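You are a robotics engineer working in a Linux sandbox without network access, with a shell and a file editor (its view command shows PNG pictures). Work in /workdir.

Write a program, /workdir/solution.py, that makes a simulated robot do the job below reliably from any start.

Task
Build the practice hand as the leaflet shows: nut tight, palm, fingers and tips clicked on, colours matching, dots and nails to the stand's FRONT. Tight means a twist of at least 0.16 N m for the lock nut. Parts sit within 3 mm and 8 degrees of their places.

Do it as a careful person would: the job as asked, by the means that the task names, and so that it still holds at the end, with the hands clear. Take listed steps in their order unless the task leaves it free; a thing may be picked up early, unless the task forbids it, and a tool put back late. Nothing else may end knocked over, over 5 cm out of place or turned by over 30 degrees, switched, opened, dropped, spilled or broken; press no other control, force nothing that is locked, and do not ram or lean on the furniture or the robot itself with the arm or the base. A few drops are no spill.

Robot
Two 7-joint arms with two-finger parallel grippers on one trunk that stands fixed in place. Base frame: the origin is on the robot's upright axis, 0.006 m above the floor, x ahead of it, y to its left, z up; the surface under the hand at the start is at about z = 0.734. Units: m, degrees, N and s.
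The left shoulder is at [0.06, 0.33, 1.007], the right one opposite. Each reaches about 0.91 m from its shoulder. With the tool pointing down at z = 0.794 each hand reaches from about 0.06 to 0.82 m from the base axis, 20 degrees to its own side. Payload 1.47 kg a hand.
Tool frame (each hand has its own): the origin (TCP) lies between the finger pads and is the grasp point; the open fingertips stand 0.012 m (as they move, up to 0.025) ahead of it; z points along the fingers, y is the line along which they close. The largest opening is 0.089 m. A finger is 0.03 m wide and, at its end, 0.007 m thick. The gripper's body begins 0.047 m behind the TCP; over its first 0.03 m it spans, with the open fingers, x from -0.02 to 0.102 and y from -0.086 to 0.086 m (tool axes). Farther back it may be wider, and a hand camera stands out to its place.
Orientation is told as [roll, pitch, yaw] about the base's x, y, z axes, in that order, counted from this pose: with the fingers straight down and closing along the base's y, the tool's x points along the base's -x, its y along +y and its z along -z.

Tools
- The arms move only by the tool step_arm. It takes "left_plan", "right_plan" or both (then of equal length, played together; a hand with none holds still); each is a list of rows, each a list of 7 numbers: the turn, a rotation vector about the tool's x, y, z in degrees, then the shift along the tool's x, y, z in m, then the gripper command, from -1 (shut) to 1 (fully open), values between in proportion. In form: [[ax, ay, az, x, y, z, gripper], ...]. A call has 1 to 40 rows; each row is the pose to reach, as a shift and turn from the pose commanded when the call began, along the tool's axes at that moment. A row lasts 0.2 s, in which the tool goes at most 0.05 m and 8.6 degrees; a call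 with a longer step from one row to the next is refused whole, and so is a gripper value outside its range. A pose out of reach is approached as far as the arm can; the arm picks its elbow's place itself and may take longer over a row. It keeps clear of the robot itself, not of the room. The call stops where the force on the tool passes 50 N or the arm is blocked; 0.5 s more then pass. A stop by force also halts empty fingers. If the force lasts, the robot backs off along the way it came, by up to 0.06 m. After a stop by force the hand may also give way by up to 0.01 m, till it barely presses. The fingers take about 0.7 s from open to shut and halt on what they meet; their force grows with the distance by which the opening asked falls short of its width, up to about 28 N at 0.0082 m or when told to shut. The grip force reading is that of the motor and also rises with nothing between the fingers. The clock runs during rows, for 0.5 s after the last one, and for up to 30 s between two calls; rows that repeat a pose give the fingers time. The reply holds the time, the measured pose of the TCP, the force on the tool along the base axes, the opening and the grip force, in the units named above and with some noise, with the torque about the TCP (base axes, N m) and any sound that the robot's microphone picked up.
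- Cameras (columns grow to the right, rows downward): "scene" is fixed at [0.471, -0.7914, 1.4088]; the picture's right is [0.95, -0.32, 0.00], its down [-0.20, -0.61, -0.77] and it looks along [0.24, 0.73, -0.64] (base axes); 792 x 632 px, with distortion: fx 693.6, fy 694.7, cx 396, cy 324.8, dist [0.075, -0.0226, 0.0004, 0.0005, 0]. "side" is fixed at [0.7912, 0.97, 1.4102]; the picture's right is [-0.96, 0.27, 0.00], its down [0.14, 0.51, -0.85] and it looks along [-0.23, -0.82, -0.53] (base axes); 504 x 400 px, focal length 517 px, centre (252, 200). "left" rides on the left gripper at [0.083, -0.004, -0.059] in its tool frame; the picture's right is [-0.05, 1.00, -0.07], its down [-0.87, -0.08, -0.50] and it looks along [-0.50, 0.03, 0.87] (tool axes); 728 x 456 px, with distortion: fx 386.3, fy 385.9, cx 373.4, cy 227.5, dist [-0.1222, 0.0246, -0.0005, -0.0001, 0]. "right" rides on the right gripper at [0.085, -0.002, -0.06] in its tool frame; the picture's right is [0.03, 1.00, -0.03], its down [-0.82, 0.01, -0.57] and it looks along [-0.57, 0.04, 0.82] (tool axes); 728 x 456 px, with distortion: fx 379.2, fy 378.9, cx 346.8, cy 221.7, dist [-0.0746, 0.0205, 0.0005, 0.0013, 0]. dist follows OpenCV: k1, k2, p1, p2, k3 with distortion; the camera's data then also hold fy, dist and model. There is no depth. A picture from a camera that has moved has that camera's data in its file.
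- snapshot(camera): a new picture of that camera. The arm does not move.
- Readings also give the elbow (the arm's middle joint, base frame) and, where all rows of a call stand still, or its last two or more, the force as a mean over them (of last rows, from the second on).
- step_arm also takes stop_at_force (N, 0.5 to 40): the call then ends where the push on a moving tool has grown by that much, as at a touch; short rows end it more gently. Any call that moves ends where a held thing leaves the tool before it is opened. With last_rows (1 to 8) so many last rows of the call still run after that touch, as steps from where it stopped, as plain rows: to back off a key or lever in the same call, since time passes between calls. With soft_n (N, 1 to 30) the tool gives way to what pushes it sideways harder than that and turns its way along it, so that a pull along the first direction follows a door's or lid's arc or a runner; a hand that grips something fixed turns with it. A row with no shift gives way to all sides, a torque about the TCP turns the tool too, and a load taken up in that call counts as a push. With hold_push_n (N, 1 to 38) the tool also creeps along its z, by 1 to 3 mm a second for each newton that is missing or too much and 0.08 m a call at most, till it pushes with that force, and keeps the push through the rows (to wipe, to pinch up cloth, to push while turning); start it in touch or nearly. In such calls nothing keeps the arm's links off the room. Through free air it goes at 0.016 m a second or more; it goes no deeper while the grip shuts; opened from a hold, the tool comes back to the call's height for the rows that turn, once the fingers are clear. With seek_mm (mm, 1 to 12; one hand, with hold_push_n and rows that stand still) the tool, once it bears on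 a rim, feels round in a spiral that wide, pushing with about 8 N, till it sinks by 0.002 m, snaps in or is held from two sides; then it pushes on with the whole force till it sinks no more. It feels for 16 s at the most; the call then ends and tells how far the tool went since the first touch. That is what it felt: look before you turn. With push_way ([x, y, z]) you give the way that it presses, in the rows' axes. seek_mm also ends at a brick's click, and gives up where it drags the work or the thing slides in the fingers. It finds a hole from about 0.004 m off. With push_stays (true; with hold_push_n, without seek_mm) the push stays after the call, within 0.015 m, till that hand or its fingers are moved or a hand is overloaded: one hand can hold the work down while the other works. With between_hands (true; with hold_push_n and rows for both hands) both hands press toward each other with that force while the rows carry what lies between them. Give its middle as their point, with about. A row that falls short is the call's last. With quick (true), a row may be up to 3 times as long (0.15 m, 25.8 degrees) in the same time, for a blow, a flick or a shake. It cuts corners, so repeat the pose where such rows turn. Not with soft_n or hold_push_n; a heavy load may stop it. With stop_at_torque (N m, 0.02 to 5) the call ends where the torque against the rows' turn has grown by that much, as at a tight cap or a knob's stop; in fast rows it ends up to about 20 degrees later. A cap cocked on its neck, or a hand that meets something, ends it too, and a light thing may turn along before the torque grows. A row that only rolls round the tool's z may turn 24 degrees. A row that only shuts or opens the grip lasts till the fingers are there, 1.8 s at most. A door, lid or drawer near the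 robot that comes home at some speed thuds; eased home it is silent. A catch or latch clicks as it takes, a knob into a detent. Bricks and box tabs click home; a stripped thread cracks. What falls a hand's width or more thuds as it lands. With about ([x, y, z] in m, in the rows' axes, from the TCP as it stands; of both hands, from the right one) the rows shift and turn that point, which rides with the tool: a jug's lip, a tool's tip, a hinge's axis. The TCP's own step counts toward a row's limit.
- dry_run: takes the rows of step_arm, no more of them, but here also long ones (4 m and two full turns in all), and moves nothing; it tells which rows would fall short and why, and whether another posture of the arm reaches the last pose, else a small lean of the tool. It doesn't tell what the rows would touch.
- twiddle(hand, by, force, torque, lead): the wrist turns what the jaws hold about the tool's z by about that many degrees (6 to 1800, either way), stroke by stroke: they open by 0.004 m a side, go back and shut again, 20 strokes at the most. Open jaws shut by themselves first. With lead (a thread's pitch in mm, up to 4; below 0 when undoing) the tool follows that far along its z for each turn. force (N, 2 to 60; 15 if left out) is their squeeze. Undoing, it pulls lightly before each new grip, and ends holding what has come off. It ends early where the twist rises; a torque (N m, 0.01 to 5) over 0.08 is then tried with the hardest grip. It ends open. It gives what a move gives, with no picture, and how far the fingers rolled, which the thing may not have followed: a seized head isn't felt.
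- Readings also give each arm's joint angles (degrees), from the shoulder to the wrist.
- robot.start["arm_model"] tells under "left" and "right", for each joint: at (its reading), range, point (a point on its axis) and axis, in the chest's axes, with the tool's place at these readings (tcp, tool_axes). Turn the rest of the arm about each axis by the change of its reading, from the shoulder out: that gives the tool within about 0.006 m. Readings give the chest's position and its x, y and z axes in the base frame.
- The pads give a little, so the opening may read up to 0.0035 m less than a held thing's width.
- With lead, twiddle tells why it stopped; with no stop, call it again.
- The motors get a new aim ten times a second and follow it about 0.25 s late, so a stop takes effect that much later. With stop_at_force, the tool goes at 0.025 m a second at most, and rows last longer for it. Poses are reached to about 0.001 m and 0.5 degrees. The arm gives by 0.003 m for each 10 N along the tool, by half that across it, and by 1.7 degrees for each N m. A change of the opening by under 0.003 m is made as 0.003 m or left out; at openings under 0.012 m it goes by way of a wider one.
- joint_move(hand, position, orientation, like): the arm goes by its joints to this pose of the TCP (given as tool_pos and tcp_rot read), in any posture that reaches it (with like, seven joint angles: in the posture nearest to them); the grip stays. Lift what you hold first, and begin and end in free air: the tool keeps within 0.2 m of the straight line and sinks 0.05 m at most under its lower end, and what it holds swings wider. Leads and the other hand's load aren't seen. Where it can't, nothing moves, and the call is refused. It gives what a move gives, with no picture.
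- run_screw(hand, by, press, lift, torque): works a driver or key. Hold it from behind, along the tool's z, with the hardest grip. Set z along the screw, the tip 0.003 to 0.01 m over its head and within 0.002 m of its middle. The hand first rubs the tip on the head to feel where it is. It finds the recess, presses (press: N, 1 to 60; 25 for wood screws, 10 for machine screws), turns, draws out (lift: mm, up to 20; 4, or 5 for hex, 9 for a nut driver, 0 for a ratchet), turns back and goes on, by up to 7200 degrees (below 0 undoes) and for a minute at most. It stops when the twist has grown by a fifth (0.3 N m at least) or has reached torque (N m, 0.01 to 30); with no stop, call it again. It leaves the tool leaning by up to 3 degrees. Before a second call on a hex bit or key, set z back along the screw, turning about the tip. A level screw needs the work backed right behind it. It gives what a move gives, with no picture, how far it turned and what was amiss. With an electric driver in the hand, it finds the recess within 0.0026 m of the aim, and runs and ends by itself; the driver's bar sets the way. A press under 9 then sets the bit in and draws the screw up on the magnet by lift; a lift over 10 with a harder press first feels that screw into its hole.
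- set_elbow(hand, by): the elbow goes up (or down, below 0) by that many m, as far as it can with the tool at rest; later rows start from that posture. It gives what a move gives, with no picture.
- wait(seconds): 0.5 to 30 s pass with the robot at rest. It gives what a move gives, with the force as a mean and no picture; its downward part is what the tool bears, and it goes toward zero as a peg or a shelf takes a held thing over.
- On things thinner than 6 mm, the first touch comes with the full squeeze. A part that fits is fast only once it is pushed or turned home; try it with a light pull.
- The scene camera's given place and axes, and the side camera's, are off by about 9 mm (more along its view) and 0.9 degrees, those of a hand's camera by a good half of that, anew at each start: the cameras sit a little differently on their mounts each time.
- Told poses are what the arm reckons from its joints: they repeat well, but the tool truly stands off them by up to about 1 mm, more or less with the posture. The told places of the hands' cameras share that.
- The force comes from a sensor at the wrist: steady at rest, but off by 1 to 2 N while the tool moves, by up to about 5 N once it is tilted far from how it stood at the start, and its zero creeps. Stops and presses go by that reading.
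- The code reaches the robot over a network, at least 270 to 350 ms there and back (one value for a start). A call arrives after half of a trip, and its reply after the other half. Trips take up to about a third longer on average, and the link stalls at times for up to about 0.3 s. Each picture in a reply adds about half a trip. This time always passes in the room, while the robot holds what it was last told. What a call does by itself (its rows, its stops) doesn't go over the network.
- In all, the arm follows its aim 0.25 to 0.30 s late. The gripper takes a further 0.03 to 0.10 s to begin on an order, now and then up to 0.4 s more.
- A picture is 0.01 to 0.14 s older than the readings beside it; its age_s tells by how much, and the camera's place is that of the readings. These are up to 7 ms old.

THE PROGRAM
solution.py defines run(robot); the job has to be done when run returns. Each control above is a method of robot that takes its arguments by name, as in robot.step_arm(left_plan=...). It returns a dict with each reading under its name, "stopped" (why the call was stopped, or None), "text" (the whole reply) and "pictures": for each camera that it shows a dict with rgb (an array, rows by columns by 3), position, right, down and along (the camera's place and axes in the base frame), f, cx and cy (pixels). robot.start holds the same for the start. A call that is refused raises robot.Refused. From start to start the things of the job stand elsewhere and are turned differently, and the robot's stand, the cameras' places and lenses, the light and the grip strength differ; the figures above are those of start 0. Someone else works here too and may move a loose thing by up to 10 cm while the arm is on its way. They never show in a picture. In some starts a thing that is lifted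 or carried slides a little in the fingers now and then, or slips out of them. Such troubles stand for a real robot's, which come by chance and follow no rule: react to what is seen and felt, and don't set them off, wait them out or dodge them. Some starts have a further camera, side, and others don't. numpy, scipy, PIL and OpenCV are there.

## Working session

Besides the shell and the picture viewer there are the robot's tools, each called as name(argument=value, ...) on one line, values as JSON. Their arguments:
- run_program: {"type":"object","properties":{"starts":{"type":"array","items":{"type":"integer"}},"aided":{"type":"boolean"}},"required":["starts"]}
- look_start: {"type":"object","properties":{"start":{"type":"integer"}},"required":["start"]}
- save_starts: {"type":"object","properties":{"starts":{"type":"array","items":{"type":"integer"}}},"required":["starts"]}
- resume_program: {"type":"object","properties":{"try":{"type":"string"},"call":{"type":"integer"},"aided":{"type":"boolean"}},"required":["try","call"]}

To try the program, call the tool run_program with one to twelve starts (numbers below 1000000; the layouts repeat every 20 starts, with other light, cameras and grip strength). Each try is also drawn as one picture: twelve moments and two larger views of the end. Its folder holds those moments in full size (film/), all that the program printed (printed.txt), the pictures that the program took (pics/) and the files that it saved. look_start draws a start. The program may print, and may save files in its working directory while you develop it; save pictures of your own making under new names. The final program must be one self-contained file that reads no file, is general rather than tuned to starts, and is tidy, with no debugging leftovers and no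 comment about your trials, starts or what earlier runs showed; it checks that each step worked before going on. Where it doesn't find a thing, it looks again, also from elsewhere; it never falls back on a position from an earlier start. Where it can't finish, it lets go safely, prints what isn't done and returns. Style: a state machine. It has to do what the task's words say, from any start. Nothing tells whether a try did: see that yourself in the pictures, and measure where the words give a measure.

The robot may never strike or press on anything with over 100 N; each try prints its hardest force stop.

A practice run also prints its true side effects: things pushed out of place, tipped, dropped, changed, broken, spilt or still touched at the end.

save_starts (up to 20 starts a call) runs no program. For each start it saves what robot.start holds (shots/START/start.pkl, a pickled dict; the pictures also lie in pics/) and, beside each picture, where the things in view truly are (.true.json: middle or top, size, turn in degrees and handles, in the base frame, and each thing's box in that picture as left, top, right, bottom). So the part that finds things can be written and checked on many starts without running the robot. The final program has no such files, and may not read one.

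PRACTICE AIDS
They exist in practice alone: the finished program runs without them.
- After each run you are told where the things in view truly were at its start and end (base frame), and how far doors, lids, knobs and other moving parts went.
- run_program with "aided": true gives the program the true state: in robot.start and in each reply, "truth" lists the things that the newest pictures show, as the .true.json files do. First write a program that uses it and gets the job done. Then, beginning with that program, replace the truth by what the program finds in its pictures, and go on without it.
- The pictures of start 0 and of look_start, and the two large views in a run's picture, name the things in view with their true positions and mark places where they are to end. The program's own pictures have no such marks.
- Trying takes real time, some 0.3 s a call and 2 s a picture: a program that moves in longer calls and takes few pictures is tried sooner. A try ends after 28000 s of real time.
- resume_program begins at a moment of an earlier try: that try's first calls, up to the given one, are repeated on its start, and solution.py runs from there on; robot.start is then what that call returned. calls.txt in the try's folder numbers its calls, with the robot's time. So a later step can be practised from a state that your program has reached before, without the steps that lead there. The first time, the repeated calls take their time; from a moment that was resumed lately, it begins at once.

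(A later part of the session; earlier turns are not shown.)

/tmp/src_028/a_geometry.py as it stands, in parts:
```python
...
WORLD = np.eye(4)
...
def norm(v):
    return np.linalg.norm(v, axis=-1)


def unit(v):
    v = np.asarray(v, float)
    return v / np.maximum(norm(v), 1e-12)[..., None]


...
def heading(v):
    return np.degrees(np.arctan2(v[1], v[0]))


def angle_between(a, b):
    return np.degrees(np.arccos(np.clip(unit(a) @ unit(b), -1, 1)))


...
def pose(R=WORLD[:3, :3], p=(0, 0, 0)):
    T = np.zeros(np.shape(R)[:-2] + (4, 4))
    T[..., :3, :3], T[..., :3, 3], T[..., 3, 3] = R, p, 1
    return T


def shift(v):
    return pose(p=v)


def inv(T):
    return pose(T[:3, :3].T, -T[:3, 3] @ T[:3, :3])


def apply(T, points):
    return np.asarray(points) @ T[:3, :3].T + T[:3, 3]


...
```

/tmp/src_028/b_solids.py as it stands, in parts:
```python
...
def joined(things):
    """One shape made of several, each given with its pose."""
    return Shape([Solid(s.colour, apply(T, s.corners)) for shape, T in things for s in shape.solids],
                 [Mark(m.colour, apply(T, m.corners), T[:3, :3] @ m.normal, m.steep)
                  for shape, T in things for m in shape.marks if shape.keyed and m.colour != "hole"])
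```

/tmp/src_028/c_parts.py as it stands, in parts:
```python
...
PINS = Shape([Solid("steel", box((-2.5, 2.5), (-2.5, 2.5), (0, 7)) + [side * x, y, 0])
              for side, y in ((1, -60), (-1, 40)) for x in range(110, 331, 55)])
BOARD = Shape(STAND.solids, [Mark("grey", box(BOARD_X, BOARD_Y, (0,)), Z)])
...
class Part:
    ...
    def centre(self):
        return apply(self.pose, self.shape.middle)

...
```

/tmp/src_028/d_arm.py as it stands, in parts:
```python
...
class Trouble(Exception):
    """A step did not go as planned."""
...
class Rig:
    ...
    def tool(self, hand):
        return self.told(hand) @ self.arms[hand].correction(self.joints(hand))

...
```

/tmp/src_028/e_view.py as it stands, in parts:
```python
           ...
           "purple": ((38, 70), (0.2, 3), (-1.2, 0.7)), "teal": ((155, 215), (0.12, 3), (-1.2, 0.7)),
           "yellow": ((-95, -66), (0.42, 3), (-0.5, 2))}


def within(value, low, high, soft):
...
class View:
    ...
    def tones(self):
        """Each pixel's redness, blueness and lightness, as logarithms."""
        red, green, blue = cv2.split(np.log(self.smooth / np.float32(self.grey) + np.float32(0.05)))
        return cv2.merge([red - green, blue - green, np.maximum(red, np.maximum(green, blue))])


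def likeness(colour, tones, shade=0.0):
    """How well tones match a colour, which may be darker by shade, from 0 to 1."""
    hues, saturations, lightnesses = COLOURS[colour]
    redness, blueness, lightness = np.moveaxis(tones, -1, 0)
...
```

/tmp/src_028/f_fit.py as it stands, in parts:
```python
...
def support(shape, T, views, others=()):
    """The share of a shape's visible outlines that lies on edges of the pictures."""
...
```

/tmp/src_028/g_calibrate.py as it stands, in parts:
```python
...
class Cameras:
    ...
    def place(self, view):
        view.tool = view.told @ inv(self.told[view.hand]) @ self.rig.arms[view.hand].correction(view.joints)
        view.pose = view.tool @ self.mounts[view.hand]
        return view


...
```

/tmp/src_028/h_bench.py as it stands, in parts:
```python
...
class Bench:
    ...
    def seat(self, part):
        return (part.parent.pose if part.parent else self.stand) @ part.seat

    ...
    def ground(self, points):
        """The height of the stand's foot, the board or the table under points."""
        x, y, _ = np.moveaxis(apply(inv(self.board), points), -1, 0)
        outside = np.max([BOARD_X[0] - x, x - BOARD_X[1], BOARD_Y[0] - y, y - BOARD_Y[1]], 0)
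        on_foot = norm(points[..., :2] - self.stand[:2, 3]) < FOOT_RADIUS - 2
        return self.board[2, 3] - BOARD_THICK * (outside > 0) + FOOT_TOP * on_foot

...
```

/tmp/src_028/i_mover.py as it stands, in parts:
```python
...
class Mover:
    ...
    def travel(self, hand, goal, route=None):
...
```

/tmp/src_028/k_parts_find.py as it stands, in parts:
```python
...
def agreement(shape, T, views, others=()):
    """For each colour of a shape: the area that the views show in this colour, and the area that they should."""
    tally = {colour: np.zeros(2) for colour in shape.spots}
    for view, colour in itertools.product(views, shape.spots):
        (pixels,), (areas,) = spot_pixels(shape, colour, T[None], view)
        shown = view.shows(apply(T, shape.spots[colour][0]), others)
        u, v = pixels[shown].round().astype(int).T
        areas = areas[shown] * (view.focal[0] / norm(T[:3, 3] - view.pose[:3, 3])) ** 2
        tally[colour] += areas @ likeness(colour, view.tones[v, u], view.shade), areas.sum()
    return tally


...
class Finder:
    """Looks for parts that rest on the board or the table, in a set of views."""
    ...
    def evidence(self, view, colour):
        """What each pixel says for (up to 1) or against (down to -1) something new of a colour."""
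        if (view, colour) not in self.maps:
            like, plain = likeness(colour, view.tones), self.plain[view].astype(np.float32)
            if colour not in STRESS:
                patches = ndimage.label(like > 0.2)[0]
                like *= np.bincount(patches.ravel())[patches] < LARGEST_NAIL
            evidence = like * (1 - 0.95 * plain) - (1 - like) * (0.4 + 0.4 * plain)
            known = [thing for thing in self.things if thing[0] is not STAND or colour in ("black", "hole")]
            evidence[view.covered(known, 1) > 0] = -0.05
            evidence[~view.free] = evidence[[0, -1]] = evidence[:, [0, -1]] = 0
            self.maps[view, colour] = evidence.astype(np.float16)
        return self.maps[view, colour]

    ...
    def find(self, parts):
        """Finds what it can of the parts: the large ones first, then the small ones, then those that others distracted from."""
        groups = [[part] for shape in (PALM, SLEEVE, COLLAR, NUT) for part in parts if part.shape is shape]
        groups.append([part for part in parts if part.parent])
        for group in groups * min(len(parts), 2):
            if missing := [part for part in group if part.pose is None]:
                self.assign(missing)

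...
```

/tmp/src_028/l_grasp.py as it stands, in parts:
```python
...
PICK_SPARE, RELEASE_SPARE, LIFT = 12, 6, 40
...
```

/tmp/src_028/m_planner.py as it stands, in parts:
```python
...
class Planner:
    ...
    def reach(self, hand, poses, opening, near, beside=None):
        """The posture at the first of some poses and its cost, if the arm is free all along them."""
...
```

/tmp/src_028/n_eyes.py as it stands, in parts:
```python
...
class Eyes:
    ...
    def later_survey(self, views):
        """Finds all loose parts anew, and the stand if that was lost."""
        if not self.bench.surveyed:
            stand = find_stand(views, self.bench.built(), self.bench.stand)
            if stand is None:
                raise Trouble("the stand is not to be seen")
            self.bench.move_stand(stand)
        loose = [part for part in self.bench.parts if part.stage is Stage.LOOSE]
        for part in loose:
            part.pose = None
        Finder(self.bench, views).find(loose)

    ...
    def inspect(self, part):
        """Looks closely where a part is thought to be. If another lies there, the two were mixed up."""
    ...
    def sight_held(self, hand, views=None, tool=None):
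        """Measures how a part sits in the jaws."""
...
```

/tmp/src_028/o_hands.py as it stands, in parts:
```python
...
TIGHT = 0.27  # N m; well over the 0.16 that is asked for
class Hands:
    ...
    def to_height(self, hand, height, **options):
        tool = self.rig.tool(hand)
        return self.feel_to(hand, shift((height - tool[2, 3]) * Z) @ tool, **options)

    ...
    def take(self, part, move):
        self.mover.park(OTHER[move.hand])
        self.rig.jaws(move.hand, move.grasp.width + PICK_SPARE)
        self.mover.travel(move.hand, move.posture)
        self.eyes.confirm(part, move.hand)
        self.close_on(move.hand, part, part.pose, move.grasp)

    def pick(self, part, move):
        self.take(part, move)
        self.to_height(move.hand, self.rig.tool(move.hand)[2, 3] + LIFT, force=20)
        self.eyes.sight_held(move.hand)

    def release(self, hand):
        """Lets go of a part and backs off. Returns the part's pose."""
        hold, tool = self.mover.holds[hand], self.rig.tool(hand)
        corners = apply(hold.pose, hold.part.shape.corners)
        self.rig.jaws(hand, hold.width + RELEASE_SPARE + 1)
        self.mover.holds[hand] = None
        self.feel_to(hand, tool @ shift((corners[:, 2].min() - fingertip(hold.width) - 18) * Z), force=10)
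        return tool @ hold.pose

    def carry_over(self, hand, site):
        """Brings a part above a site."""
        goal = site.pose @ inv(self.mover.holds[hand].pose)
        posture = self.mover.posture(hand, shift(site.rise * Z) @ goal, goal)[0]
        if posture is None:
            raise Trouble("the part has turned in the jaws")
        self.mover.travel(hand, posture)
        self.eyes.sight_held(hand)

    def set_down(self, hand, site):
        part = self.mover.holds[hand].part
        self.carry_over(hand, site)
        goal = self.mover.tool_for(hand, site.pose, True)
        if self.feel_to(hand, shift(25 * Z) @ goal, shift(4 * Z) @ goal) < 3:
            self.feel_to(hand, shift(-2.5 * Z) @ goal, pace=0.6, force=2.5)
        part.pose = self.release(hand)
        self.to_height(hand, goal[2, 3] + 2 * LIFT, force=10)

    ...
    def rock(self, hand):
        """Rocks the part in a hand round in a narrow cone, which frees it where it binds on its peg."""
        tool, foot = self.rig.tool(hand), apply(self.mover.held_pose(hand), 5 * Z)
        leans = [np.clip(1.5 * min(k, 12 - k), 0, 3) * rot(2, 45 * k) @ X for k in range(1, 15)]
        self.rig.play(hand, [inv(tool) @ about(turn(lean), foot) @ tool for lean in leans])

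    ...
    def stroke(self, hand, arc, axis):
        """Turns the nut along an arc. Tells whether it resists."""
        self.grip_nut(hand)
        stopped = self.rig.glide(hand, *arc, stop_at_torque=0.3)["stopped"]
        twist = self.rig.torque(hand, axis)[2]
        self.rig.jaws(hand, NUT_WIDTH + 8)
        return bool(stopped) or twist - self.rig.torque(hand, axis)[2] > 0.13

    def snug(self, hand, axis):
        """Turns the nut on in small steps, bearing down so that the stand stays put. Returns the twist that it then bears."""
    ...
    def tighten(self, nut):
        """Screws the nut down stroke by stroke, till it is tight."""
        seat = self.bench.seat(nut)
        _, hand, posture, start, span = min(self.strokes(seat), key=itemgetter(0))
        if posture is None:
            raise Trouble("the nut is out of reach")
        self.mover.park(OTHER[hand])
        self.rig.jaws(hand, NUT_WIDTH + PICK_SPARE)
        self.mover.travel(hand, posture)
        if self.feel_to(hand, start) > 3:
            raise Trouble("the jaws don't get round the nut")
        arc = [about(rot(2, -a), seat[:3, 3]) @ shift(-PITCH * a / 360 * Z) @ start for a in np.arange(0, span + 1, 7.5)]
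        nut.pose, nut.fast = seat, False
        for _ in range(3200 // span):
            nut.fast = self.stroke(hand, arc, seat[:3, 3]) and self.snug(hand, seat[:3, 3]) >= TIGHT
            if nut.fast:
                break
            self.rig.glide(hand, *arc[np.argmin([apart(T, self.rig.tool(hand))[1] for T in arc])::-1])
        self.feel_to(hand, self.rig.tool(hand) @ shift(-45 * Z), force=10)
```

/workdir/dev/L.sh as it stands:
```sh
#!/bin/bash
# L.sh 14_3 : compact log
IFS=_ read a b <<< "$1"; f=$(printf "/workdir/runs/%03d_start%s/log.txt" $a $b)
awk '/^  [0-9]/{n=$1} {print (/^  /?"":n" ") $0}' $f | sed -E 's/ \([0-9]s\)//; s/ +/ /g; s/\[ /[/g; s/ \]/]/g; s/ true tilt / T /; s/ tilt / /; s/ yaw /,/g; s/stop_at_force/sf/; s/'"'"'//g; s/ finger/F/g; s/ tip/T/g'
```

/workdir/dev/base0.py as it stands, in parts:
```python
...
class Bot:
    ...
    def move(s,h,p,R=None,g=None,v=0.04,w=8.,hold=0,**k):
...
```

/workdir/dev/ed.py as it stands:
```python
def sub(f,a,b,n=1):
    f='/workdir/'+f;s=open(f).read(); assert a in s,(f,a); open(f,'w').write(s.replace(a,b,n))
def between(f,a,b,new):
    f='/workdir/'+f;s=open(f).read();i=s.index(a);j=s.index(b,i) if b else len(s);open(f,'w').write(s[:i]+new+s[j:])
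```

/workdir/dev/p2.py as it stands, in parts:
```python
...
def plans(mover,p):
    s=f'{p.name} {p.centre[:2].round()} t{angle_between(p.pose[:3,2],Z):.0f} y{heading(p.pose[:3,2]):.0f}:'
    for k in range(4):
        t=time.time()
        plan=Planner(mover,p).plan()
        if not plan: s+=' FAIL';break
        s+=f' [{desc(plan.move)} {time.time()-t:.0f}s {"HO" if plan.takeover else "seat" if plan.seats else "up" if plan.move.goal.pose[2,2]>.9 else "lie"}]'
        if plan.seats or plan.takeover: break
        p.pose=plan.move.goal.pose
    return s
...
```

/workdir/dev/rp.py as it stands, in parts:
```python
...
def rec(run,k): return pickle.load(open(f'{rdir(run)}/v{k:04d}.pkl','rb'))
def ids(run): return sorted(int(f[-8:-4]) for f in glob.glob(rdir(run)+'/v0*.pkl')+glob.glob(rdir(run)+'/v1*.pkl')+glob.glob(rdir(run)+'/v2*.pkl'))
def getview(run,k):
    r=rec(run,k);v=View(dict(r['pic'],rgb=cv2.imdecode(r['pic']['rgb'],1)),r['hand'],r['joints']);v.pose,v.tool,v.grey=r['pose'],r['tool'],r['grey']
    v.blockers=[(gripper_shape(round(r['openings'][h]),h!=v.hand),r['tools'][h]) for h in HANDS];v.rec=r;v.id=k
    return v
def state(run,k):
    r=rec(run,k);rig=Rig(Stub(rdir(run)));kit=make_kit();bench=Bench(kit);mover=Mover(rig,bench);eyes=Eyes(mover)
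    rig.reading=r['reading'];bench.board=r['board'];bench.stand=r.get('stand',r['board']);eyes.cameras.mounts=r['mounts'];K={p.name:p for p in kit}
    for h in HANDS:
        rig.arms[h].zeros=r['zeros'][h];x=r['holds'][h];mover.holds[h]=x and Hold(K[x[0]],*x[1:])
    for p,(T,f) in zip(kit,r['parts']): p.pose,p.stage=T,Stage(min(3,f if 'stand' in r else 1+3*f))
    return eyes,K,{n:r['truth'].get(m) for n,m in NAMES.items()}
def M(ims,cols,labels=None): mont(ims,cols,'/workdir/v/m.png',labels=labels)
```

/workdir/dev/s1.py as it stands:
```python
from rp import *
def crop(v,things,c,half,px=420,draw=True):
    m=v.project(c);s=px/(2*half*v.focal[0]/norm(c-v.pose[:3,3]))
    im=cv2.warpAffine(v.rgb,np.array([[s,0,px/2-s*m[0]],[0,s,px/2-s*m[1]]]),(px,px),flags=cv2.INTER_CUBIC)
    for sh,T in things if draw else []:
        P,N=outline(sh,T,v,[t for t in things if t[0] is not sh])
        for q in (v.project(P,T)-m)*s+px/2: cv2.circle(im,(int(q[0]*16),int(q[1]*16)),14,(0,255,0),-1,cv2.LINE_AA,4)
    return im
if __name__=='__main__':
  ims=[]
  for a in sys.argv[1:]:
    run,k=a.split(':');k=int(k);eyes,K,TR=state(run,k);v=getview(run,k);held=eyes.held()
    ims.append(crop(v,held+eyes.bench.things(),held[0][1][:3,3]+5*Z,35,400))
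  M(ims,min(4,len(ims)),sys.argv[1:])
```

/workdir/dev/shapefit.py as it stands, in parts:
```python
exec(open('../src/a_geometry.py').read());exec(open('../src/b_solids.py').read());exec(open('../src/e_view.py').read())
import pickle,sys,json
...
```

```bash
cd /workdir/dev && cat > f6.py <<'E'
# replay the first surveys: f6.py tag runs...
from s1 import *
import re
for run in sys.argv[1:]:
    ks=ids(run);n=24 if run=='24_212' else 12
    eyes,K,_=state(run,ks[n]);TR=state(run,ks[n-1])[2];r=rec(run,ks[n])
    views=[getview(run,k) for k in ks[n-12:n]]
    for v in views: v.grey=r['greys'][v.hand];eyes.cameras.place(v)
    for p in K.values(): p.pose=None
    t=time.time();Finder(eyes.bench,views).find(eyes.bench.parts);out=[]
    for name,p in K.items():
        if p.pose is None: out.append('MISS '+name)
        elif (e:=norm(p.centre-np.array(TR[name]['centre'])*1e3))>8: out.append(f'WRONG {name} {e:.0f}')
    print(run,f'{time.time()-t:.0f}s',*out,flush=True)
E
cat > f6.sh <<'E'
#!/bin/bash
cd /workdir/dev
timeout 570 python f6.py 28_300 28_301 28_304 28_305 28_306 28_307 28_308 28_312 28_315 28_316 28_318 28_319 > /tmp/a.txt 2>&1 &
timeout 570 python f6.py 24_212 24_200 24_205 24_209 24_213 24_217 24_202 24_203 24_204 24_210 24_211 24_214 > /tmp/b.txt 2>&1; wait; cat /tmp/a.txt /tmp/b.txt | awk 'NF>2{print} {n++} END{print n" runs"}'
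E
chmod +x f6.sh; ./f6.sh
```

```text
28_300 23s MISS little tip
28_316 29s MISS sleeve MISS index tip
24 runs
```

```bash
cd /workdir/dev && python - <<'E'
from ed import *
sub('src/e_view.py','''        return cv2.merge([red - green, blue - green, np.maximum(red, np.maximum(green, blue))])
''','''        return cv2.merge([red - green, blue - green, np.maximum(red, np.maximum(green, blue))])

    def legible(self, colour):
        """Which pixels can tell a colour: where the red is burnt out, skin looks like wood."""
        return (self.smooth[..., 0] < BURNT_OUT) | (colour != "skin")
''')
sub('src/e_view.py','''           "yellow": ((-95, -66), (0.42, 3), (-0.5, 2))}
''','''           "yellow": ((-95, -66), (0.42, 3), (-0.5, 2))}
BURNT_OUT = 249
''')
sub('src/k_parts_find.py','''        areas = areas[shown] * (view.focal[0] / norm(T[:3, 3] - view.pose[:3, 3])) ** 2
        tally[colour] += areas @ likeness(colour, view.tones[v, u], view.shade), areas.sum()
''','''        areas = areas[shown] * (view.focal[0] / norm(T[:3, 3] - view.pose[:3, 3])) ** 2
        like = likeness(colour, view.tones[v, u], view.shade)
        tally[colour] += areas @ like, areas @ np.maximum(like, view.legible(colour)[v, u])
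''')
sub('src/k_parts_find.py','''            evidence = like * (1 - 0.95 * plain) - (1 - like) * (0.4 + 0.4 * plain)
''','''            evidence = like * (1 - 0.95 * plain) - (1 - like) * (0.4 + 0.4 * plain) * view.legible(colour)
''')
E
(timeout 300 python f6.py 28_300 28_316 > /tmp/a.txt &  timeout 300 python s3.py 28_316 "index tip" 1192 | cut -c1-160 | tail -n +3; wait; cat /tmp/a.txt)
```

```text
places 16 [array([ 576., -113.,  736.]), array([ 585., -136.,  736.]), array([ 569., -129.,  736.])]
 p index tip [ 576. -126.  744.] 60 87 -> 0.27 [ 577. -125.  743.] 44 85
 p index tip [ 579. -123.  744.] 15 87 -> 0.36 [ 578. -124.  744.] 33 86
 p little tip [ 576. -119.  743.] -30 87 -> 0 [ 578. -121.  743.] -25 89
 p little tip [ 576. -123.  743.] -105 87 -> 0.17 [ 576. -122.  742.] -115 89
 p little tip [ 569. -116.  743.] 41 94 -> 0 [ 570. -115.  743.] 51 94
 p little tip [ 573. -123.  743.] -161 94 -> 0 [ 572. -118.  744.] -158 92
 p index tip [ 588. -126.  744.] 26 94 -> 0 [ 591. -125.  743.] 34 95
 p little tip [ 578. -126.  743.] -105 87 -> 0.13 [ 577. -124.  743.] -117 86
 p little tip [ 575. -126.  743.] -161 94 -> 0 [ 576. -124.  743.] -168 95
 p little tip [ 578. -126.  743.] 11 94 -> 0.2 [ 577. -124.  744.] 38 95
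 p index tip [ 579. -125.  744.] 0 87 -> 0.34 [ 578. -124.  744.] 29 89
 p index tip [ 576. -129.  744.] 101 94 -> 0.1 [ 574. -128.  741.] 96 96
 p little tip [ 575. -119.  743.] -30 87 -> 0 [ 577. -120.  743.] -24 90
 p little tip [ 579. -129.  743.] -105 87 -> 0 [ 581. -129.  742.] -106 83
 p little tip [ 572. -119.  743.] 26 94 -> 0.22 [ 576. -124.  742.] 41 92
 p little tip [ 572. -122.  743.] -161 94 -> 0.2 [ 572. -117.  743.] -145 90
 p little tip [ 559. -129.  743.] 49 94 -> 0 [ 557. -128.  743.] 51 94
 p little tip [ 555. -129.  743.] 105 87 -> 0 [ 553. -129.  744.] 104 86
[]
28_300 26s MISS little tip
28_316 31s
```

```bash
cd /workdir/dev; cat > f7.py <<'E'
# replay failed inspections: run name call
from s1 import *
ims=[];lab=[]
for a in sys.argv[1:]:
    run,name,k=a.split(':');ks=[i for i in ids(run) if i<=int(k)][-2:]
    eyes,K,TR=state(run,ks[-1]);views=[getview(run,k) for k in ks];p=K[name];t=TR[name];c=np.array(t['centre'])*1e3
    print(a,t['centre'],t['tilt'],t['yaw'],'hint',p.centre.round(),round(angle_between(p.pose[:3,2],Z)),round(heading(p.pose[:3,0])));R=[]
    if 'P0' not in dir(): P0=Finder.polish
    def po(self,shape,T):
        r=P0(self,shape,T);nm=[p.name for p in self.bench.parts if p.shape is shape][0];R.append((r[0],nm,shape,r[1],self.things));return r
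    Finder.polish=po;eyes.close_views=lambda *a,**k:views
    try: eyes.inspect(p);print('  found')
    except Trouble as e: print('  ',e)
    R.sort(key=lambda r:-r[0])
    for q,nm,sh,T,th in R[:2]+[r for r in R[2:] if r[1]==name][:1]:
        pts=apply(T,sh.cloud)
        print('  ',nm,f'{q:.2f} sup {support(sh,T,views,th):.2f}',apply(T,sh.middle).round(),round(angle_between(T[:3,2],Z)),round(heading(T[:3,0])),{k:v.round().tolist() for k,v in agreement(sh,T,views,th).items()},'gap %.1f'%(pts[:,2]-eyes.bench.ground(pts)).min())
    ims+=[crop(v,[R[0][2:4]] if R else [],c,35,300) for v in views];lab+=[f'{run}:{k}' for k in ks]
M(ims,min(4,len(ims)),lab)
E
timeout 400 python f7.py "28_300:little tip:1422" "28_300:little tip:1514" "28_308:little tip:1393" "28_308:little tip:1485"
```

```text
28_300:little tip:1422 [0.71, -0.444, 0.741] 98 75.0 hint [ 710. -444.  741.] 97 73
  found
   little tip 0.43 sup 0.51 [ 710. -444.  741.] 99 76 {'skin': [1321.0, 1538.0], 'yellow': [832.0, 994.0], 'hole': [0.0, 0.0]} gap 0.2
   little tip 0.43 sup 0.51 [ 710. -444.  741.] 99 76 {'skin': [1339.0, 1576.0], 'yellow': [846.0, 1011.0], 'hole': [0.0, 0.0]} gap 0.1
   little tip 0.15 sup 0.30 [ 705. -440.  742.] 90 -120 {'skin': [854.0, 1320.0], 'yellow': [745.0, 1108.0], 'hole': [0.0, 117.0]} gap 0.6
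28_300:little tip:1514 [0.71, -0.444, 0.741] 98 75.0 hint [ 709. -445.  739.] 91 61
   the little tip is not where it seemed to be
   little tip 0.35 sup 0.45 [ 713. -445.  741.] 100 78 {'skin': [1214.0, 1498.0], 'yellow': [713.0, 934.0], 'hole': [0.0, 0.0]} gap 0.2
   little tip 0.25 sup 0.46 [ 707. -444.  738.] 85 59 {'skin': [986.0, 1460.0], 'yellow': [770.0, 997.0], 'hole': [0.0, 0.0]} gap -4.2
   little tip 0.00 sup 0.28 [ 703. -441.  741.] 93 -112 {'skin': [829.0, 1803.0], 'yellow': [885.0, 1024.0], 'hole': [0.0, 141.0]} gap -0.4
28_308:little tip:1393 [0.713, -0.27, 0.755] 97 16.0 hint [ 707. -274.  761.] 80 -134
   the little tip is not where it seemed to be
   little tip 0.37 sup 0.81 [ 713. -270.  755.] 97 16 {'skin': [1109.0, 1473.0], 'yellow': [1022.0, 1054.0], 'hole': [83.0, 83.0]} gap -6.9
   little tip 0.37 sup 0.64 [ 712. -271.  757.] 88 22 {'skin': [1054.0, 1455.0], 'yellow': [764.0, 861.0], 'hole': [44.0, 48.0]} gap -4.6
   little tip 0.00 sup 0.25 [ 707. -273.  760.] 78 -128 {'skin': [1025.0, 1594.0], 'yellow': [25.0, 430.0], 'hole': [65.0, 65.0]} gap 0.3
28_308:little tip:1485 [0.713, -0.27, 0.755] 97 16.0 hint [ 713. -270.  756.] 94 17
   the little tip is not where it seemed to be
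   little tip 0.39 sup 0.83 [ 713. -270.  755.] 97 16 {'skin': [1186.0, 1404.0], 'yellow': [1096.0, 1129.0], 'hole': [93.0, 93.0]} gap -6.9
   little tip 0.39 sup 0.83 [ 713. -270.  755.] 97 16 {'skin': [1186.0, 1403.0], 'yellow': [1096.0, 1129.0], 'hole': [93.0, 93.0]} gap -6.9
   little tip 0.38 sup 0.58 [ 712. -270.  757.] 88 22 {'skin': [1176.0, 1501.0], 'yellow': [803.0, 924.0], 'hole': [55.0, 55.0]} gap -3.8
```

View /workdir/v/m.png

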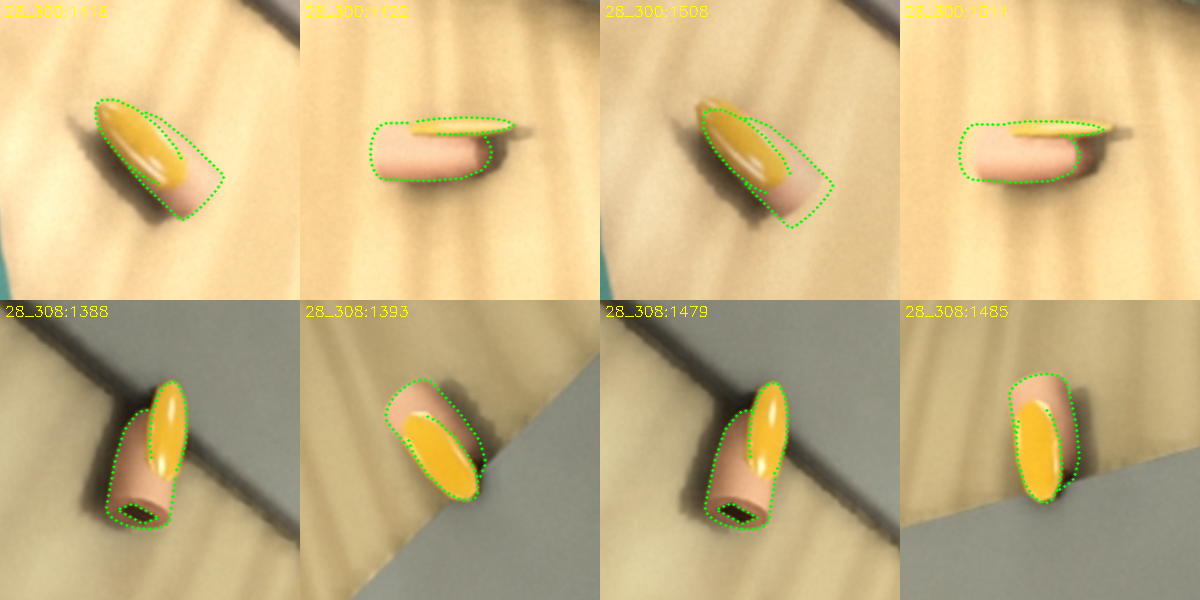

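```bash
cd /workdir/dev && cat > f2.py <<'E'
from s1 import *
for run in sys.argv[1:]:
  prev={}
  for k in ids(run):
    tr=rec(run,k)['truth']
    for n in ('practice hand board','practice hand stand'):
        t=tr.get(n)
        if not t: continue
        s=np.r_[np.array(t['centre'][:2])*1e3,t['yaw']]
        if n in prev and abs(s-prev[n]).max()>2.5: print(run,k,n,prev[n],s);prev[n]=s
        prev.setdefault(n,s)
E
timeout 300 python f2.py 28_308 28_304 28_300 28_306 28_316 24_212 24_205 24_204 24_210; ./L.sh 28_308 | awk '$1>=455 && $1<=480' | cut -c1-150
```

```text
28_308 314 practice hand stand [675. 125. -84.] [675. 123. -97.]
28_308 864 practice hand board [685. 126. -84.] [670. 129. -82.]
28_308 864 practice hand stand [675. 123. -97.] [660. 126. -95.]
 455 t919 step_ l [569.9 96.4 793.9] F [0. -0.2 -0.1] Tz0.04 w31.2 {sf: 5.0} 
 456 t921 step_ l [569.9 97.4 790.6] F [0. -0.3 0.4] Tz0.04 w31.2 {sf: 5.0} 
 457 t922 step_ l [570. 97.2 790.9] F [0.1 -0.2 0.3] Tz0.04 w19.5 
 458 t925 step_ l [569.9 97.1 831.3] F [0.1 -0.4 0.] Tz0.04 w19.5 {sf: 20} 
 459 snap left
459 sight_held q0.83 [570.2 93.6 815.5] 0.4,95.9 | err [0.2 -0.4 -0.5] T 0,96.0 inhand [12.3 0.1 33.3]
459 put_on left
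 460 t928 joint l [569.2 97.3 1059.7] F [0.1 -0.6 0.4] Tz0.05 w19.5 
 461 t931 joint l [595.8 101.9 1036.] F [0. -0.5 -0.1] Tz0.02 w19.5 
 462 t933 joint l [622.7 98.8 1019.7] F [0. -0.4 -0.2] Tz0.02 w19.5 
 463 t934 joint l [647.2 85.3 1008.8] F [-0.4 0. -0.1] Tz0.03 w19.5 
 464 t936 joint l [667. 58.6 1002.2] F [0.4 -0.1 0.5] Tz0.00 w19.5 
 466 snap left
466 sight_held q0.67 [667.6 62.5 987.2] 0.2,-98.8 | err [0.6 0.5 0.2] T 0,-97.0 inhand [12.2 0.3 32.4]
 467 t942 step_ l [666. 58. 946.2] F [-0.2 -0.6 0.2] Tz0.01 w19.5 {sf: 5.0} 
 468 t943 joint r [495.9 -339.2 1094.5] F [0. -0.2 0.2] Tz0.04 w61.6 
 469 t945 joint r [532. -263.4 1107.] F [0.3 -0.4 0.1] Tz0.04 w61.6 
 470 t947 joint r [558.4 -233.1 1017.8] F [0.2 -0.5 0.2] Tz0.06 w61.6 
 471 t948 joint r [582.8 -130.9 965.5] F [0.3 -0.6 0.] Tz0.08 w61.6 
 472 t950 joint r [533.2 45.9 893.8] F [0.2 -0.9 -0.5] Tz0.18 w61.6 
 474 snap left
 475 snap right
475 track s[0.64, 0.64, 0.64] [675.2 122.7] -97.0 true [675. 123.] -97.0
475 sight_held q0.66 [666.6 63.1 931.6] 0.9,79.0 | err [0.6 1.1 -0.4] T 1,-96.0 inhand [13.4 0.3 31.9]
475 aim 2 [668.1 69.4 926.9] move [1. 1.3 -19.5] turn [0.7 1.2 -176.]
475 !! put_on [thumbF] n475: the thumbF cant be lined up in this grip
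475 withdraw right
475 withdraw left
 476 t959 step_ l [665.7 58.1 1041.] F [0.4 -0.6 0.2] Tz0.00 w19.5 {sf: 10} 
 477 t961 joint r [582.2 -131.1 965.4] F [0.3 -0.6 -0.1] Tz0.10 w61.6 
 478 t963 joint r [558. -232.4 1017.8] F [0.4 -0.4 0.2] Tz0.02 w61.6 
 479 t965 joint r [531.5 -263.1 1106.7] F [0.2 -0.4 0.] Tz0.05 w61.6 
 480 t966 joint r [494.2 -338.3 1094.3] F [0.3 -0.4 0.1] Tz0.04 w61.6 
```

```bash
cd /workdir/dev && ./L.sh 28_308 | awk '$1>=286 && $1<=314' | grep -v "joint\|snap" | cut -c1-150; echo; ./L.sh 28_308 | awk '$1>=832 && $1<=866' | grep -v "snap" | cut -c1-150 | grep -v "F \[-\?[01]\.[0-9]* -\?[01]\.[0-9]* -\?[01]\.[0-9]*\].*w[0-9.]* $"
```

```text
 286 t614 step_ l [674.7 120.3 862.8] F [1.4 -0.8 0.3] Tz0.36 w41.6 {stop_at_torque: 0.3} 
 287 t616 step_ l [674.5 120.6 862.3] F [0.1 -0.6 0.2] Tz0.02 w49.6 
 288 t618 step_ l [674.8 120.7 862.5] F [0.7 -0.5 0.3] Tz0.10 w41.6 
 289 t620 step_ l [674.8 120.6 862.4] F [-3. 0.6 9.4] Tz-0.02 w41.6 
 290 t621 step_ l [674.9 120.4 862.3] F [-2. 0.4 9.2] Tz0.24 w41.6 
 291 t622 step_ l [674.9 120.3 862.3] F [-0.9 -0.6 8.7] Tz0.26 w41.3 
 292 t624 step_ l [674.8 120.4 862.3] F [-0.7 -0.3 8.7] Tz0.21 w41.3 
 293 t625 step_ l [674.9 120.2 862.2] F [-2.3 0.9 9.6] Tz0.22 w41.3 
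 294 t627 step_ l [674.8 120.3 862.1] F [0.6 -0.4 8.] Tz0.17 w41.3 
 295 t628 step_ l [674.7 120.3 862.] F [-0.6 -0.2 8.6] Tz0.17 w41.3 
 296 t630 step_ l [674.6 120.4 861.9] F [0.4 -0.6 8.2] Tz0.20 w41.3 
 297 t631 step_ l [674.6 120.2 861.8] F [-1.7 0.3 8.7] Tz0.16 w40.8 
 298 t633 step_ l [674.5 120.3 861.8] F [0. -0.7 7.3] Tz0.13 w40.8 
 299 t634 step_ l [674.4 120.5 861.7] F [0.1 -0.6 7.1] Tz0.11 w40.8 
 300 t636 step_ l [674.3 120.4 861.6] F [-0.7 0.2 7.8] Tz0.06 w40.3 
 301 t637 step_ l [674.2 120.6 861.5] F [0.3 -0.3 7.1] Tz0.07 w40.3 
 302 t639 step_ l [674.2 120.6 861.4] F [0. -0.2 0.4] Tz0.02 w49.6 
302 snug 0.05
 303 t644 step_ l [677.4 128.6 862.9] F [0. -0.4 0.1] Tz0.03 w49.6 
 304 t646 step_ l [677.1 128. 863.3] F [-1. 0.2 0.9] Tz0.12 w41.9 
 305 t651 step_ l [674.9 120.9 862.] F [1.9 0. 0.2] Tz0.64 w41.3 {stop_at_torque: 0.3} 
 306 t652 step_ l [674.9 120.7 862.] F [0.1 -0.5 0.2] Tz0.03 w50.4 
 307 t654 step_ l [674.8 120.9 862.1] F [1.4 -0.6 0.2] Tz0.07 w41.3 
 308 t656 step_ l [674.9 120.9 862.] F [-1.9 0.6 9.1] Tz0.05 w41.3 
 309 t658 step_ l [674.9 120.8 862.] F [-2.5 0.3 9.5] Tz0.53 w41.3 
 310 t659 step_ l [674.9 120.8 861.9] F [0.3 -0.4 0.4] Tz0.02 w50.4 
310 snug 0.49
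 311 t662 step_ l [675.5 124.6 907.6] F [0. -0.4 0.5] Tz0.02 w50.4 {sf: 10} 

832 survey (15s) board [675.5 124.6 756.7] -84.3 missing []
844 inspect ringF [687.7 402.2 785.3] 0.1,71.5 | err [0.7 0.2 -0.7] T 0,70.0
844 plan ringF: left merit 0.97 th-30 ph10 w16.5 cost -1.4 to [676.6 134.4 938.9] seats=True 
844 pick ringF
851 confirm ringF q0.78 [687.5 401.8 784.9] 0.1,69.7 | err [0.5 -0.2 -1.1] T 0,70.0
 852 t1608 step_ l [684.3 384.4 807.6] F [0. -0.7 0.4] Tz0.06 w28.0 {sf: 5.0} 
 853 t1609 step_ l [684.6 386.6 803.4] F [0.3 -0.8 0.3] Tz0.08 w28.0 {sf: 5.0} 
 855 t1612 step_ l [682.4 386.9 806.6] F [0.1 -0.6 0.2] Tz0.02 w16.3 {sf: 20} {stopped: row 5: touch}
856 sight_held q0.90 [684.7 402.5 786.] 1.6,71.9 | err [-0.3 0.5 -1.] T 2,71.0 inhand [11. 0.6 50.8]
856 put_on left
864 sight_held q0.71 [676.5 133.9 1049.8] 2.6,-101.5 | err [0.5 0.9 -0.2] T 3,-98.0 inhand [9.6 -1.1 49.4]
 865 t1629 step_ l [674.7 150. 1005.5] F [-0.1 -0.6 0.] Tz0.01 w16.3 {sf: 5.0} 
```

```bash
cd /workdir/dev && for d in ../runs/02[2348]_*; do grep -H -B2 "'stop_at_force': 20} {'stopped" $d/log.txt | cut -c9-150; done; grep -c "'stop_at_force': 20}" ../runs/02[2348]_*/log.txt | awk -F: '{s+=$2} END{print s}'; echo; grep -H "'stop_at_force': 1[05]} {'stopped" ../runs/02[2348]_*/log.txt | cut -c9-150;  ./L.sh 28_308 | awk '$1>=854 && $1<=860' | cut -c1-120; cat > f8.py <<'E'
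from s1 import *
run='28_308';ims=[]
for k in (838,844,851,856):
    k=[i for i in ids(run) if i<=k][-1];eyes,K,TR=state(run,k);v=getview(run,k);ims.append(crop(v,[(PINS,eyes.bench.board)],np.array([687,402,770.]),45,330))
print(apply(inv(eyes.bench.board),[687,402,770.]));M(ims,4)
E
timeout 100 python f8.py
```

```text
023_start215/log.txt-  904 t1645 step_ l [705.9 392.3 785.8] F [-0.2 -0.4 -0.2] Tz-0.01 w28.3 {'stop_at_force': 5.0} 
023_start215/log.txt-  905 t1646 step_ l [705.9 392.7 785.7] F [ 0.  -0.8 -0.2] Tz-0.01 w16.3  
023_start215/log.txt:  906 t1648 step_ l [705.9 392.4 820. ] F [-0.1 -0.7 -0.2] Tz0.00 w0.0 {'stop_at_force': 20} {'stopped': 'row 7: the held
028_start305/log.txt-  412 t818 step_ l [602.9 242.1 782.6] F [-1.   1.4 -0.1] Tz-0.14 w33.2 {'stop_at_force': 5.0} 
028_start305/log.txt-  413 t820 step_ l [603.1 242.  783. ] F [-0.9  1.2  0.3] Tz-0.13 w20.8  
028_start305/log.txt:  414 t822 step_ l [603.3 241.9 823.1] F [-1.   1.3 -0.7] Tz-0.14 w0.0 {'stop_at_force': 20} {'stopped': 'row 8: the held
028_start306/log.txt-  932 t1737 step_ l [614.8  43.9 773.7] F [-0.8 -0.4 -0.3] Tz0.00 w28.5 {'stop_at_force': 5.0} 
028_start306/log.txt-  933 t1739 step_ l [614.7  43.8 772.9] F [-0.6 -0.1  0.5] Tz0.01 w16.4  
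028_start306/log.txt:  934 t1740 step_ l [614.8  43.3 801. ] F [-0.7 -0.3 -0.1] Tz0.02 w0.0 {'stop_at_force': 20} {'stopped': 'row 6: the held
028_start308/log.txt-  853 t1609 step_ l [684.6 386.6 803.4] F [ 0.3 -0.8  0.3] Tz0.08 w28.0 {'stop_at_force': 5.0} 
028_start308/log.txt-  854 t1610 step_ l [684.7 386.5 803.5] F [ 0.4 -0.9  0.4] Tz0.13 w16.3  
028_start308/log.txt:  855 t1612 step_ l [682.4 386.9 806.6] F [ 0.1 -0.6  0.2] Tz0.02 w16.3 {'stop_at_force': 20} {'stopped': 'row 5: touch'}
799

022_start119/log.txt:  132 t241 step_ l [679.1 143.9 811.8] F [0.  0.8 0.6] Tz-0.07 w62.8 {'stop_at_force': 10} {'stopped': 'row 5: touch'}
 854 t1610 step_ l [684.7 386.5 803.5] F [0.4 -0.9 0.4] Tz0.13 w16.3 
 855 t1612 step_ l [682.4 386.9 806.6] F [0.1 -0.6 0.2] Tz0.02 w16.3 {sf: 20} {stopped: row 5: touch}
 856 snap left
856 sight_held q0.90 [684.7 402.5 786.] 1.6,71.9 | err [-0.3 0.5 -1.] T 2,71.0 inhand [11. 0.6 50.8]
856 put_on left
 857 t1615 joint l [581.8 387. 906.5] F [0.1 -0.4 0.2] Tz0.05 w16.3 
 858 t1616 joint l [593.9 357.3 917.8] F [0. -0.5 -0.2] Tz0.03 w16.3 
 859 t1618 joint l [612.2 316.4 936.1] F [0.2 0. 0.] Tz0.04 w16.3 
 860 t1620 joint l [635.5 266.6 966.6] F [0.3 -0.5 -0.4] Tz0.01 w16.3 
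[-274.9    39.06   13.31]
```

View /workdir/v/m.png

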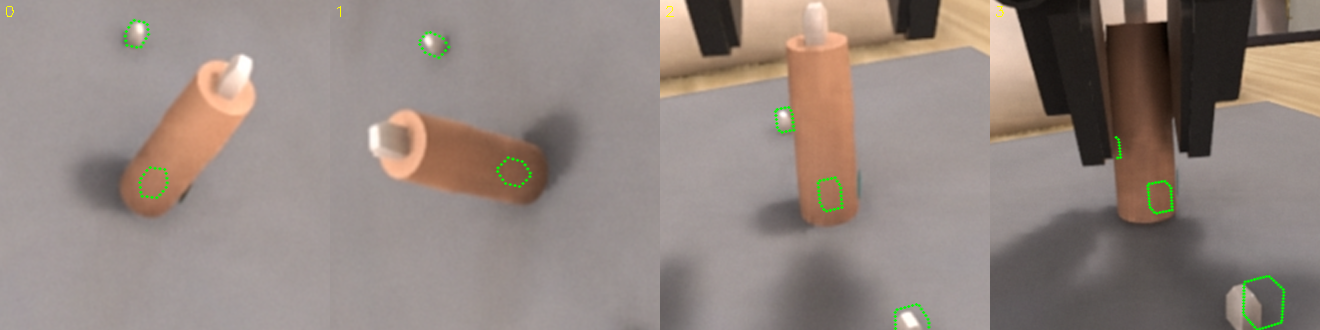

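```bash
cd /workdir/dev && python - <<'E'
from ed import *
between('src/o_hands.py','    def pick(self','    def release(','''    def pick(self, part, move):
        """Takes a part and lifts it. One that binds on a pin of the board is rocked free, or else left there."""
        self.take(part, move)
        height = self.rig.tool(move.hand)[2, 3] + LIFT
        for pace in (4, 1, 1):
            if self.to_height(move.hand, height, pace=pace, force=12) < 5:
                self.eyes.sight_held(move.hand)
                return
            self.rock(move.hand)
        part.pose = self.release(move.hand)
        raise Trouble(f"the {part.name} doesn't come up")

''')
sub('src/o_hands.py','''            nut.fast = self.stroke(hand, arc, seat[:3, 3]) and self.snug(hand, seat[:3, 3]) >= TIGHT
''','''            nut.fast = self.stroke(hand, arc, seat[:3, 3]) and any(self.snug(hand, seat[:3, 3]) >= TIGHT for _ in range(2))
''')
E
./L.sh 28_304 | awk '($1>=440 && $1<=480) || ($1>=525 && $1<=540) || ($1>=750 && $1<=772)' | grep "plan\|confirm\|sight_held\|!!\|aim" | cut -c1-150;  ./L.sh 28_306 | awk '($1>=460 && $1<=482)' | grep "plan\|confirm\|sight_held\|!!" | cut -c1-150; ./L.sh 28_304 | awk '($1>=950 && $1<=990)' | grep "bear\|sight_held\|release\|on_seat\|slide" | cut -c1-140
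```

```text
442 sight_held q0.88 [791.2 287.4 808.] 89.6,126.9 | err [0.2 0.4 -0.] T 89,127.0 inhand [-26.3 0.2 21.3]
452 sight_held q0.89 [612. 347.9 817.9] 0.4,87.4 | err [0. -0.1 -0.1] T 0,87.0 inhand [-25.9 0.7 21.3]
468 plan thumbF: left merit 1.01 th25 ph-180 w19.5 cost 1.7 to [697.4 -0. 893.8] seats=True 
473 confirm thumbF q0.83 [612.8 348.5 777.5] 0.1,82.6 | err [0.8 -0.5 0.5] T 0,87.0
478 sight_held q0.68 [612.6 348.7 817.4] 0.3,84.3 | err [0.6 -0.3 0.4] T 0,86.0 inhand [-18.6 0.1 32.]
478 !! put_on [thumbF] n478: the part has turned in the jaws
529 plan thumbF: left merit 1.04 th25 ph-180 w19.5 cost 1.3 to [697.4 -0. 893.8] seats=True 
534 confirm thumbF q0.83 [623. 144.9 777.7] 0.2,45.4 | err [1. -0.1 0.7] T 0,47.0
539 sight_held q0.81 [623.3 144.3 818.2] 0.6,46.8 | err [0.3 -0.7 1.2] T 0,47.0 inhand [-18.4 0.9 31.]
539 !! put_on [thumbF] n539: the part has turned in the jaws
750 confirm middleF q0.85 [598.7 128.7 789.9] 0.1,59.0 | err [0.7 0.7 0.9] T 0,64.0
755 sight_held q0.25 [598.6 128.3 831.7] 2.0,58.1 | err [0.6 -0.7 19.7] T 1,48.0 inhand [17.1 1.1 46.3]
762 sight_held q0.33 [701. 49.8 1045.4] 2.0,-89.8 | err [0. -0.2 22.4] T 1,-104.0 inhand [15.1 1.5 44.2]
771 sight_held q0.32 [702.5 49.5 1006.9] 4.5,50.8 | err [1.5 0.5 22.9] T 3,-108.0 inhand [14.6 -0.2 43.5]
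771 aim 2 [711.2 38.1 982.5] move [0.9 0.6 -35.6] turn [-5.7 -1.9 -144.5]
771 !! put_on [middleF] n771: the middleF cant be lined up in this grip
471 plan thumbF: left merit 0.75 th30 ph-180 w19.5 cost 3.3 to [723.1 20.7 877.8] seats=True 
476 confirm thumbF q0.86 [613.1 209.2 761.] 0.1,89.8 | err [0.1 0.2 0.] T 0,91.0
481 sight_held q0.83 [612.9 209.6 801.3] 0.2,90.8 | err [-0.1 0.6 0.3] T 0,91.0 inhand [-20.8 -0.2 30.3]
481 !! put_on [thumbF] n481: the part has turned in the jaws
950 bear 18 load [0.9 1.8 17.8] turned [0. -0.1 0.3] off [-0.4 -2.6 8.5]
952 bear 18 load [0.8 2.1 17.7] turned [0. 0. 0.1] off [-0.8 -2.5 8.3]
954 bear 18 load [0.5 0.8 17.1] turned [0.1 -0.1 0.] off [-1.2 -2.4 8.2]
956 bear 18 load [-0.9 2. 18.2] turned [0. 0.2 -0.] off [-0.8 -2.4 8.2]
958 bear 18 load [-0.1 1.9 18.7] turned [0. 0.2 0.2] off [-0.4 -2.5 8.2]
960 bear 18 load [1.7 0.4 17.7] turned [-0. -0. 0.1] off [-0.3 -2.5 8.3]
962 bear 18 load [-0.6 1.5 18.6] turned [0. -0.1 0.2] off [-0.9 -2.2 6.6]
962 slide_on littleF k0 True off [-0.9 -2.2 6.6]
963 bear 21 load [0.1 2. 20.9] turned [0.1 0. 0.2] off [-0.8 -2.2 6.6]
964 bear 26 load [0.9 1.6 26.8] turned [-0.2 0.3 -0.1] off [-0.9 -2.2 6.4]
965 bear 31 load [2. 0.8 30.] turned [-0.4 -0. -0.2] off [-1. -2.3 6.4]
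966 bear 36 load [-0.3 3.7 36.] turned [0.1 0.1 0.1] off [-0.9 -2.3 6.3]
967 bear 40 load [1.6 1.5 38.7] turned [-0.1 -0.2 0.2] off [-0.9 -2.2 6.]
968 bear 42 load [7.9 2.9 19.3] turned [1.1 1. 0.4] off [-1.2 2.1 -12.8]
969 release littleF clicks 0 off [-1.2 2.2 -12.6]
973 on_seat littleF q0.76 [-0.4 0.1 1.2] [-0.3 -0. -0.7] SEAT [703.5 95.5 961.3] 0.0,-93.5 | err [-0.5 -0.5 -1.7] T 0,-94.0
985 bear 6 load [0.6 0.3 5.2] turned [0.1 0.1 0.1]
986 bear 11 load [0.9 -0.1 11.5] turned [-0. -0.4 0.1]
987 bear 16 load [1.6 0.1 15.6] turned [0. 0.3 -0.1]
988 bear 21 load [6.1 0.5 19.6] turned [0. -0.1 -0.1] CLICK
```

```bash
cd /workdir/dev && python - <<'E'
from ed import *
between('src/o_hands.py','    def carry_over(','    def set_down(','''    def carry_over(self, hand, site):
        """Brings a part above a site, or a little short of it at the end of the arm's reach."""
        goal = site.pose @ inv(self.mover.holds[hand].pose)
        inward = unit((self.rig.arms[hand].shoulder - goal[:3, 3]) * [1, 1, 0])
        options = (self.mover.posture(hand, shift(site.rise * Z + short * inward) @ goal, goal) for short in (0, 4, 8))
        posture = next((posture for posture, _ in options if posture is not None), None)
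        if posture is None:
            raise Trouble("the part has turned in the jaws")
        self.mover.travel(hand, posture)
        self.eyes.sight_held(hand)

''')
sub('src/n_eyes.py','''        """Finds all loose parts anew, and the stand if that was lost."""
''','''        """Finds the board and all loose parts anew, and the stand if that was lost."""
        self.bench.board = follow(joined([(PINS, WORLD)], BOARD.marks), self.bench.board, views, (0, 0, 2, 5, 5, 0))[1]
''')
E
sed -n 1,82p ../src/f_fit.py; grep -n "def joined" -B2 -A12 ../src/b_solids.py
```

```text
# ---------------------------------------------------------------- fitting shapes to pictures

CONTRAST = np.array([[0.33, 0.33, 0.33], [1, -1, 0], [0.5, 0.5, -1]], np.float32).T


def outline(shape, T, view, others=()):
    """The visible points of a shape's outlines, in its own axes, and their normals in the picture."""
    eye, found = apply(inv(T), view.pose[:3, 3]), [np.zeros((0, 5))]
    for piece in shape.solids + shape.marks:
        flat = isinstance(piece, Mark)
        if piece.colour is None or flat and unit(eye - piece.middle) @ piece.normal < piece.steep:
            continue
        pixels = view.project(piece.corners, T)
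        first = cv2.convexHull(pixels.astype(np.float32), returnPoints=False)[:, 0]
        second = np.roll(first, -1)
        sides = pixels[second] - pixels[first]
        run = np.r_[0, np.cumsum(norm(sides) + 1e-6)]
        count = int(min(run[-1] / 2.5, 150)) + 1
        at = (np.arange(count) + 0.5) / count * run[-1]
        k = np.searchsorted(run, at) - 1
        t = ((at - run[k]) / (run[k + 1] - run[k]))[:, None]
        points = piece.corners[first[k]] * (1 - t) + piece.corners[second[k]] * t
        hidden = np.zeros(count, bool)
        for solid in shape.solids:
            if solid is not piece and not (flat and solid.distance(piece.middle) < 0.6):
                hidden |= solid.crossed(points, eye, -0.3 if flat else 0.3, behind=solid.colour == piece.colour)
        found.append(np.c_[points, unit(sides[k][:, ::-1] * [1, -1])][~hidden])
    found = np.vstack(found)
    if len(found):
        found = found[view.shows(apply(T, found[:, :3]), others)]
    return found[:, :3], found[:, 3:]


def edges(view, pixels, normals, reach):
    """How far along each normal the nearest strong edge lies, and how clear it is (0 to 1)."""
    steps = np.arange(-reach - 1.5, reach + 1.6, 0.5)
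    line = pixels[:, None] + normals[:, None] * steps[:, None]
    along = (normals[:, ::-1] * [1, -1])[:, None]
    profile = (view.sample(line - along) + view.sample(line) + view.sample(line + along)) @ CONTRAST / 3
    slope, steps = norm(profile[:, 4:] - profile[:, :-4]), steps[3:-3]
    before, here, after = slope[:, :-2], slope[:, 1:-1], slope[:, 2:]
    merit = (here >= before) * (here > after) * here * np.exp(-0.85 * (steps / reach) ** 2)
    best = np.arange(len(merit)), merit.argmax(1)
    a, b, c = before[best], here[best], after[best]
    offset = steps[best[1]] + 0.25 * np.clip((a - c) / np.minimum(a - 2 * b + c, -1e-9), -1, 1)
    return offset, np.clip((b - 0.04) / 0.15, 0, 1) * (merit[best] > 0)


def robust_step(slopes, offsets, trust, reach, spread, moved):
    """The least-squares step that explains the offsets, heeding no outliers and straying little from the start."""
    prior, step = 1 / np.maximum(spread, 1e-3) ** 2, np.zeros(len(moved))
    for scale in np.array([0.6, 0.4, 0.25, 0.25]) * reach:
        weighted = slopes.T * (trust / (1 + ((offsets - slopes @ step) / scale) ** 2))
        step = np.linalg.solve(weighted @ slopes + np.diag(prior), weighted @ offsets - prior * moved)
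    return step


def refine(shape, T, views, spread, others=(), reaches=(6, 4, 3, 2, 2), axes=WORLD, pivot=None):
    """The pose near T that lays a shape's outlines on the pictures' edges.

    spread tells how far T may be off: three angles about the pivot and three lengths, along the given axes.
    """
    moved = np.zeros(6)
    centre = pose(axes[:3, :3], apply(T, shape.middle if pivot is None else pivot))

    def placed(x):
        return centre @ pose(turn(x[:3]), x[3:]) @ inv(centre) @ T

    for reach in reaches:
        now, nearby = placed(moved), [placed(moved + d) for d in 0.01 * np.eye(6)]
        rows = [np.zeros((0, 8))]
        for view in views:
            points, normals = outline(shape, now, view, others)
            if len(points) > 3:
                pixels = view.project(points, now)
                slopes = [((view.project(points, P) - pixels) * normals).sum(1) * 100 for P in nearby]
                rows.append(np.column_stack([*slopes, *edges(view, pixels, normals, reach)]))
        rows = np.vstack(rows)
        moved += robust_step(rows[:, :6], rows[:, 6], 0.5 * rows[:, 7], reach, spread, moved)
    return placed(moved)


148-
149-
150:def joined(things):
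151-    """One shape made of several, each given with its pose."""
152-    return Shape([Solid(s.colour, apply(T, s.corners)) for shape, T in things for s in shape.solids],
153-                 [Mark(m.colour, apply(T, m.corners), T[:3, :3] @ m.normal, m.steep)
154-                  for shape, T in things for m in shape.marks if shape.keyed and m.colour != "hole"])
155-
156-
```

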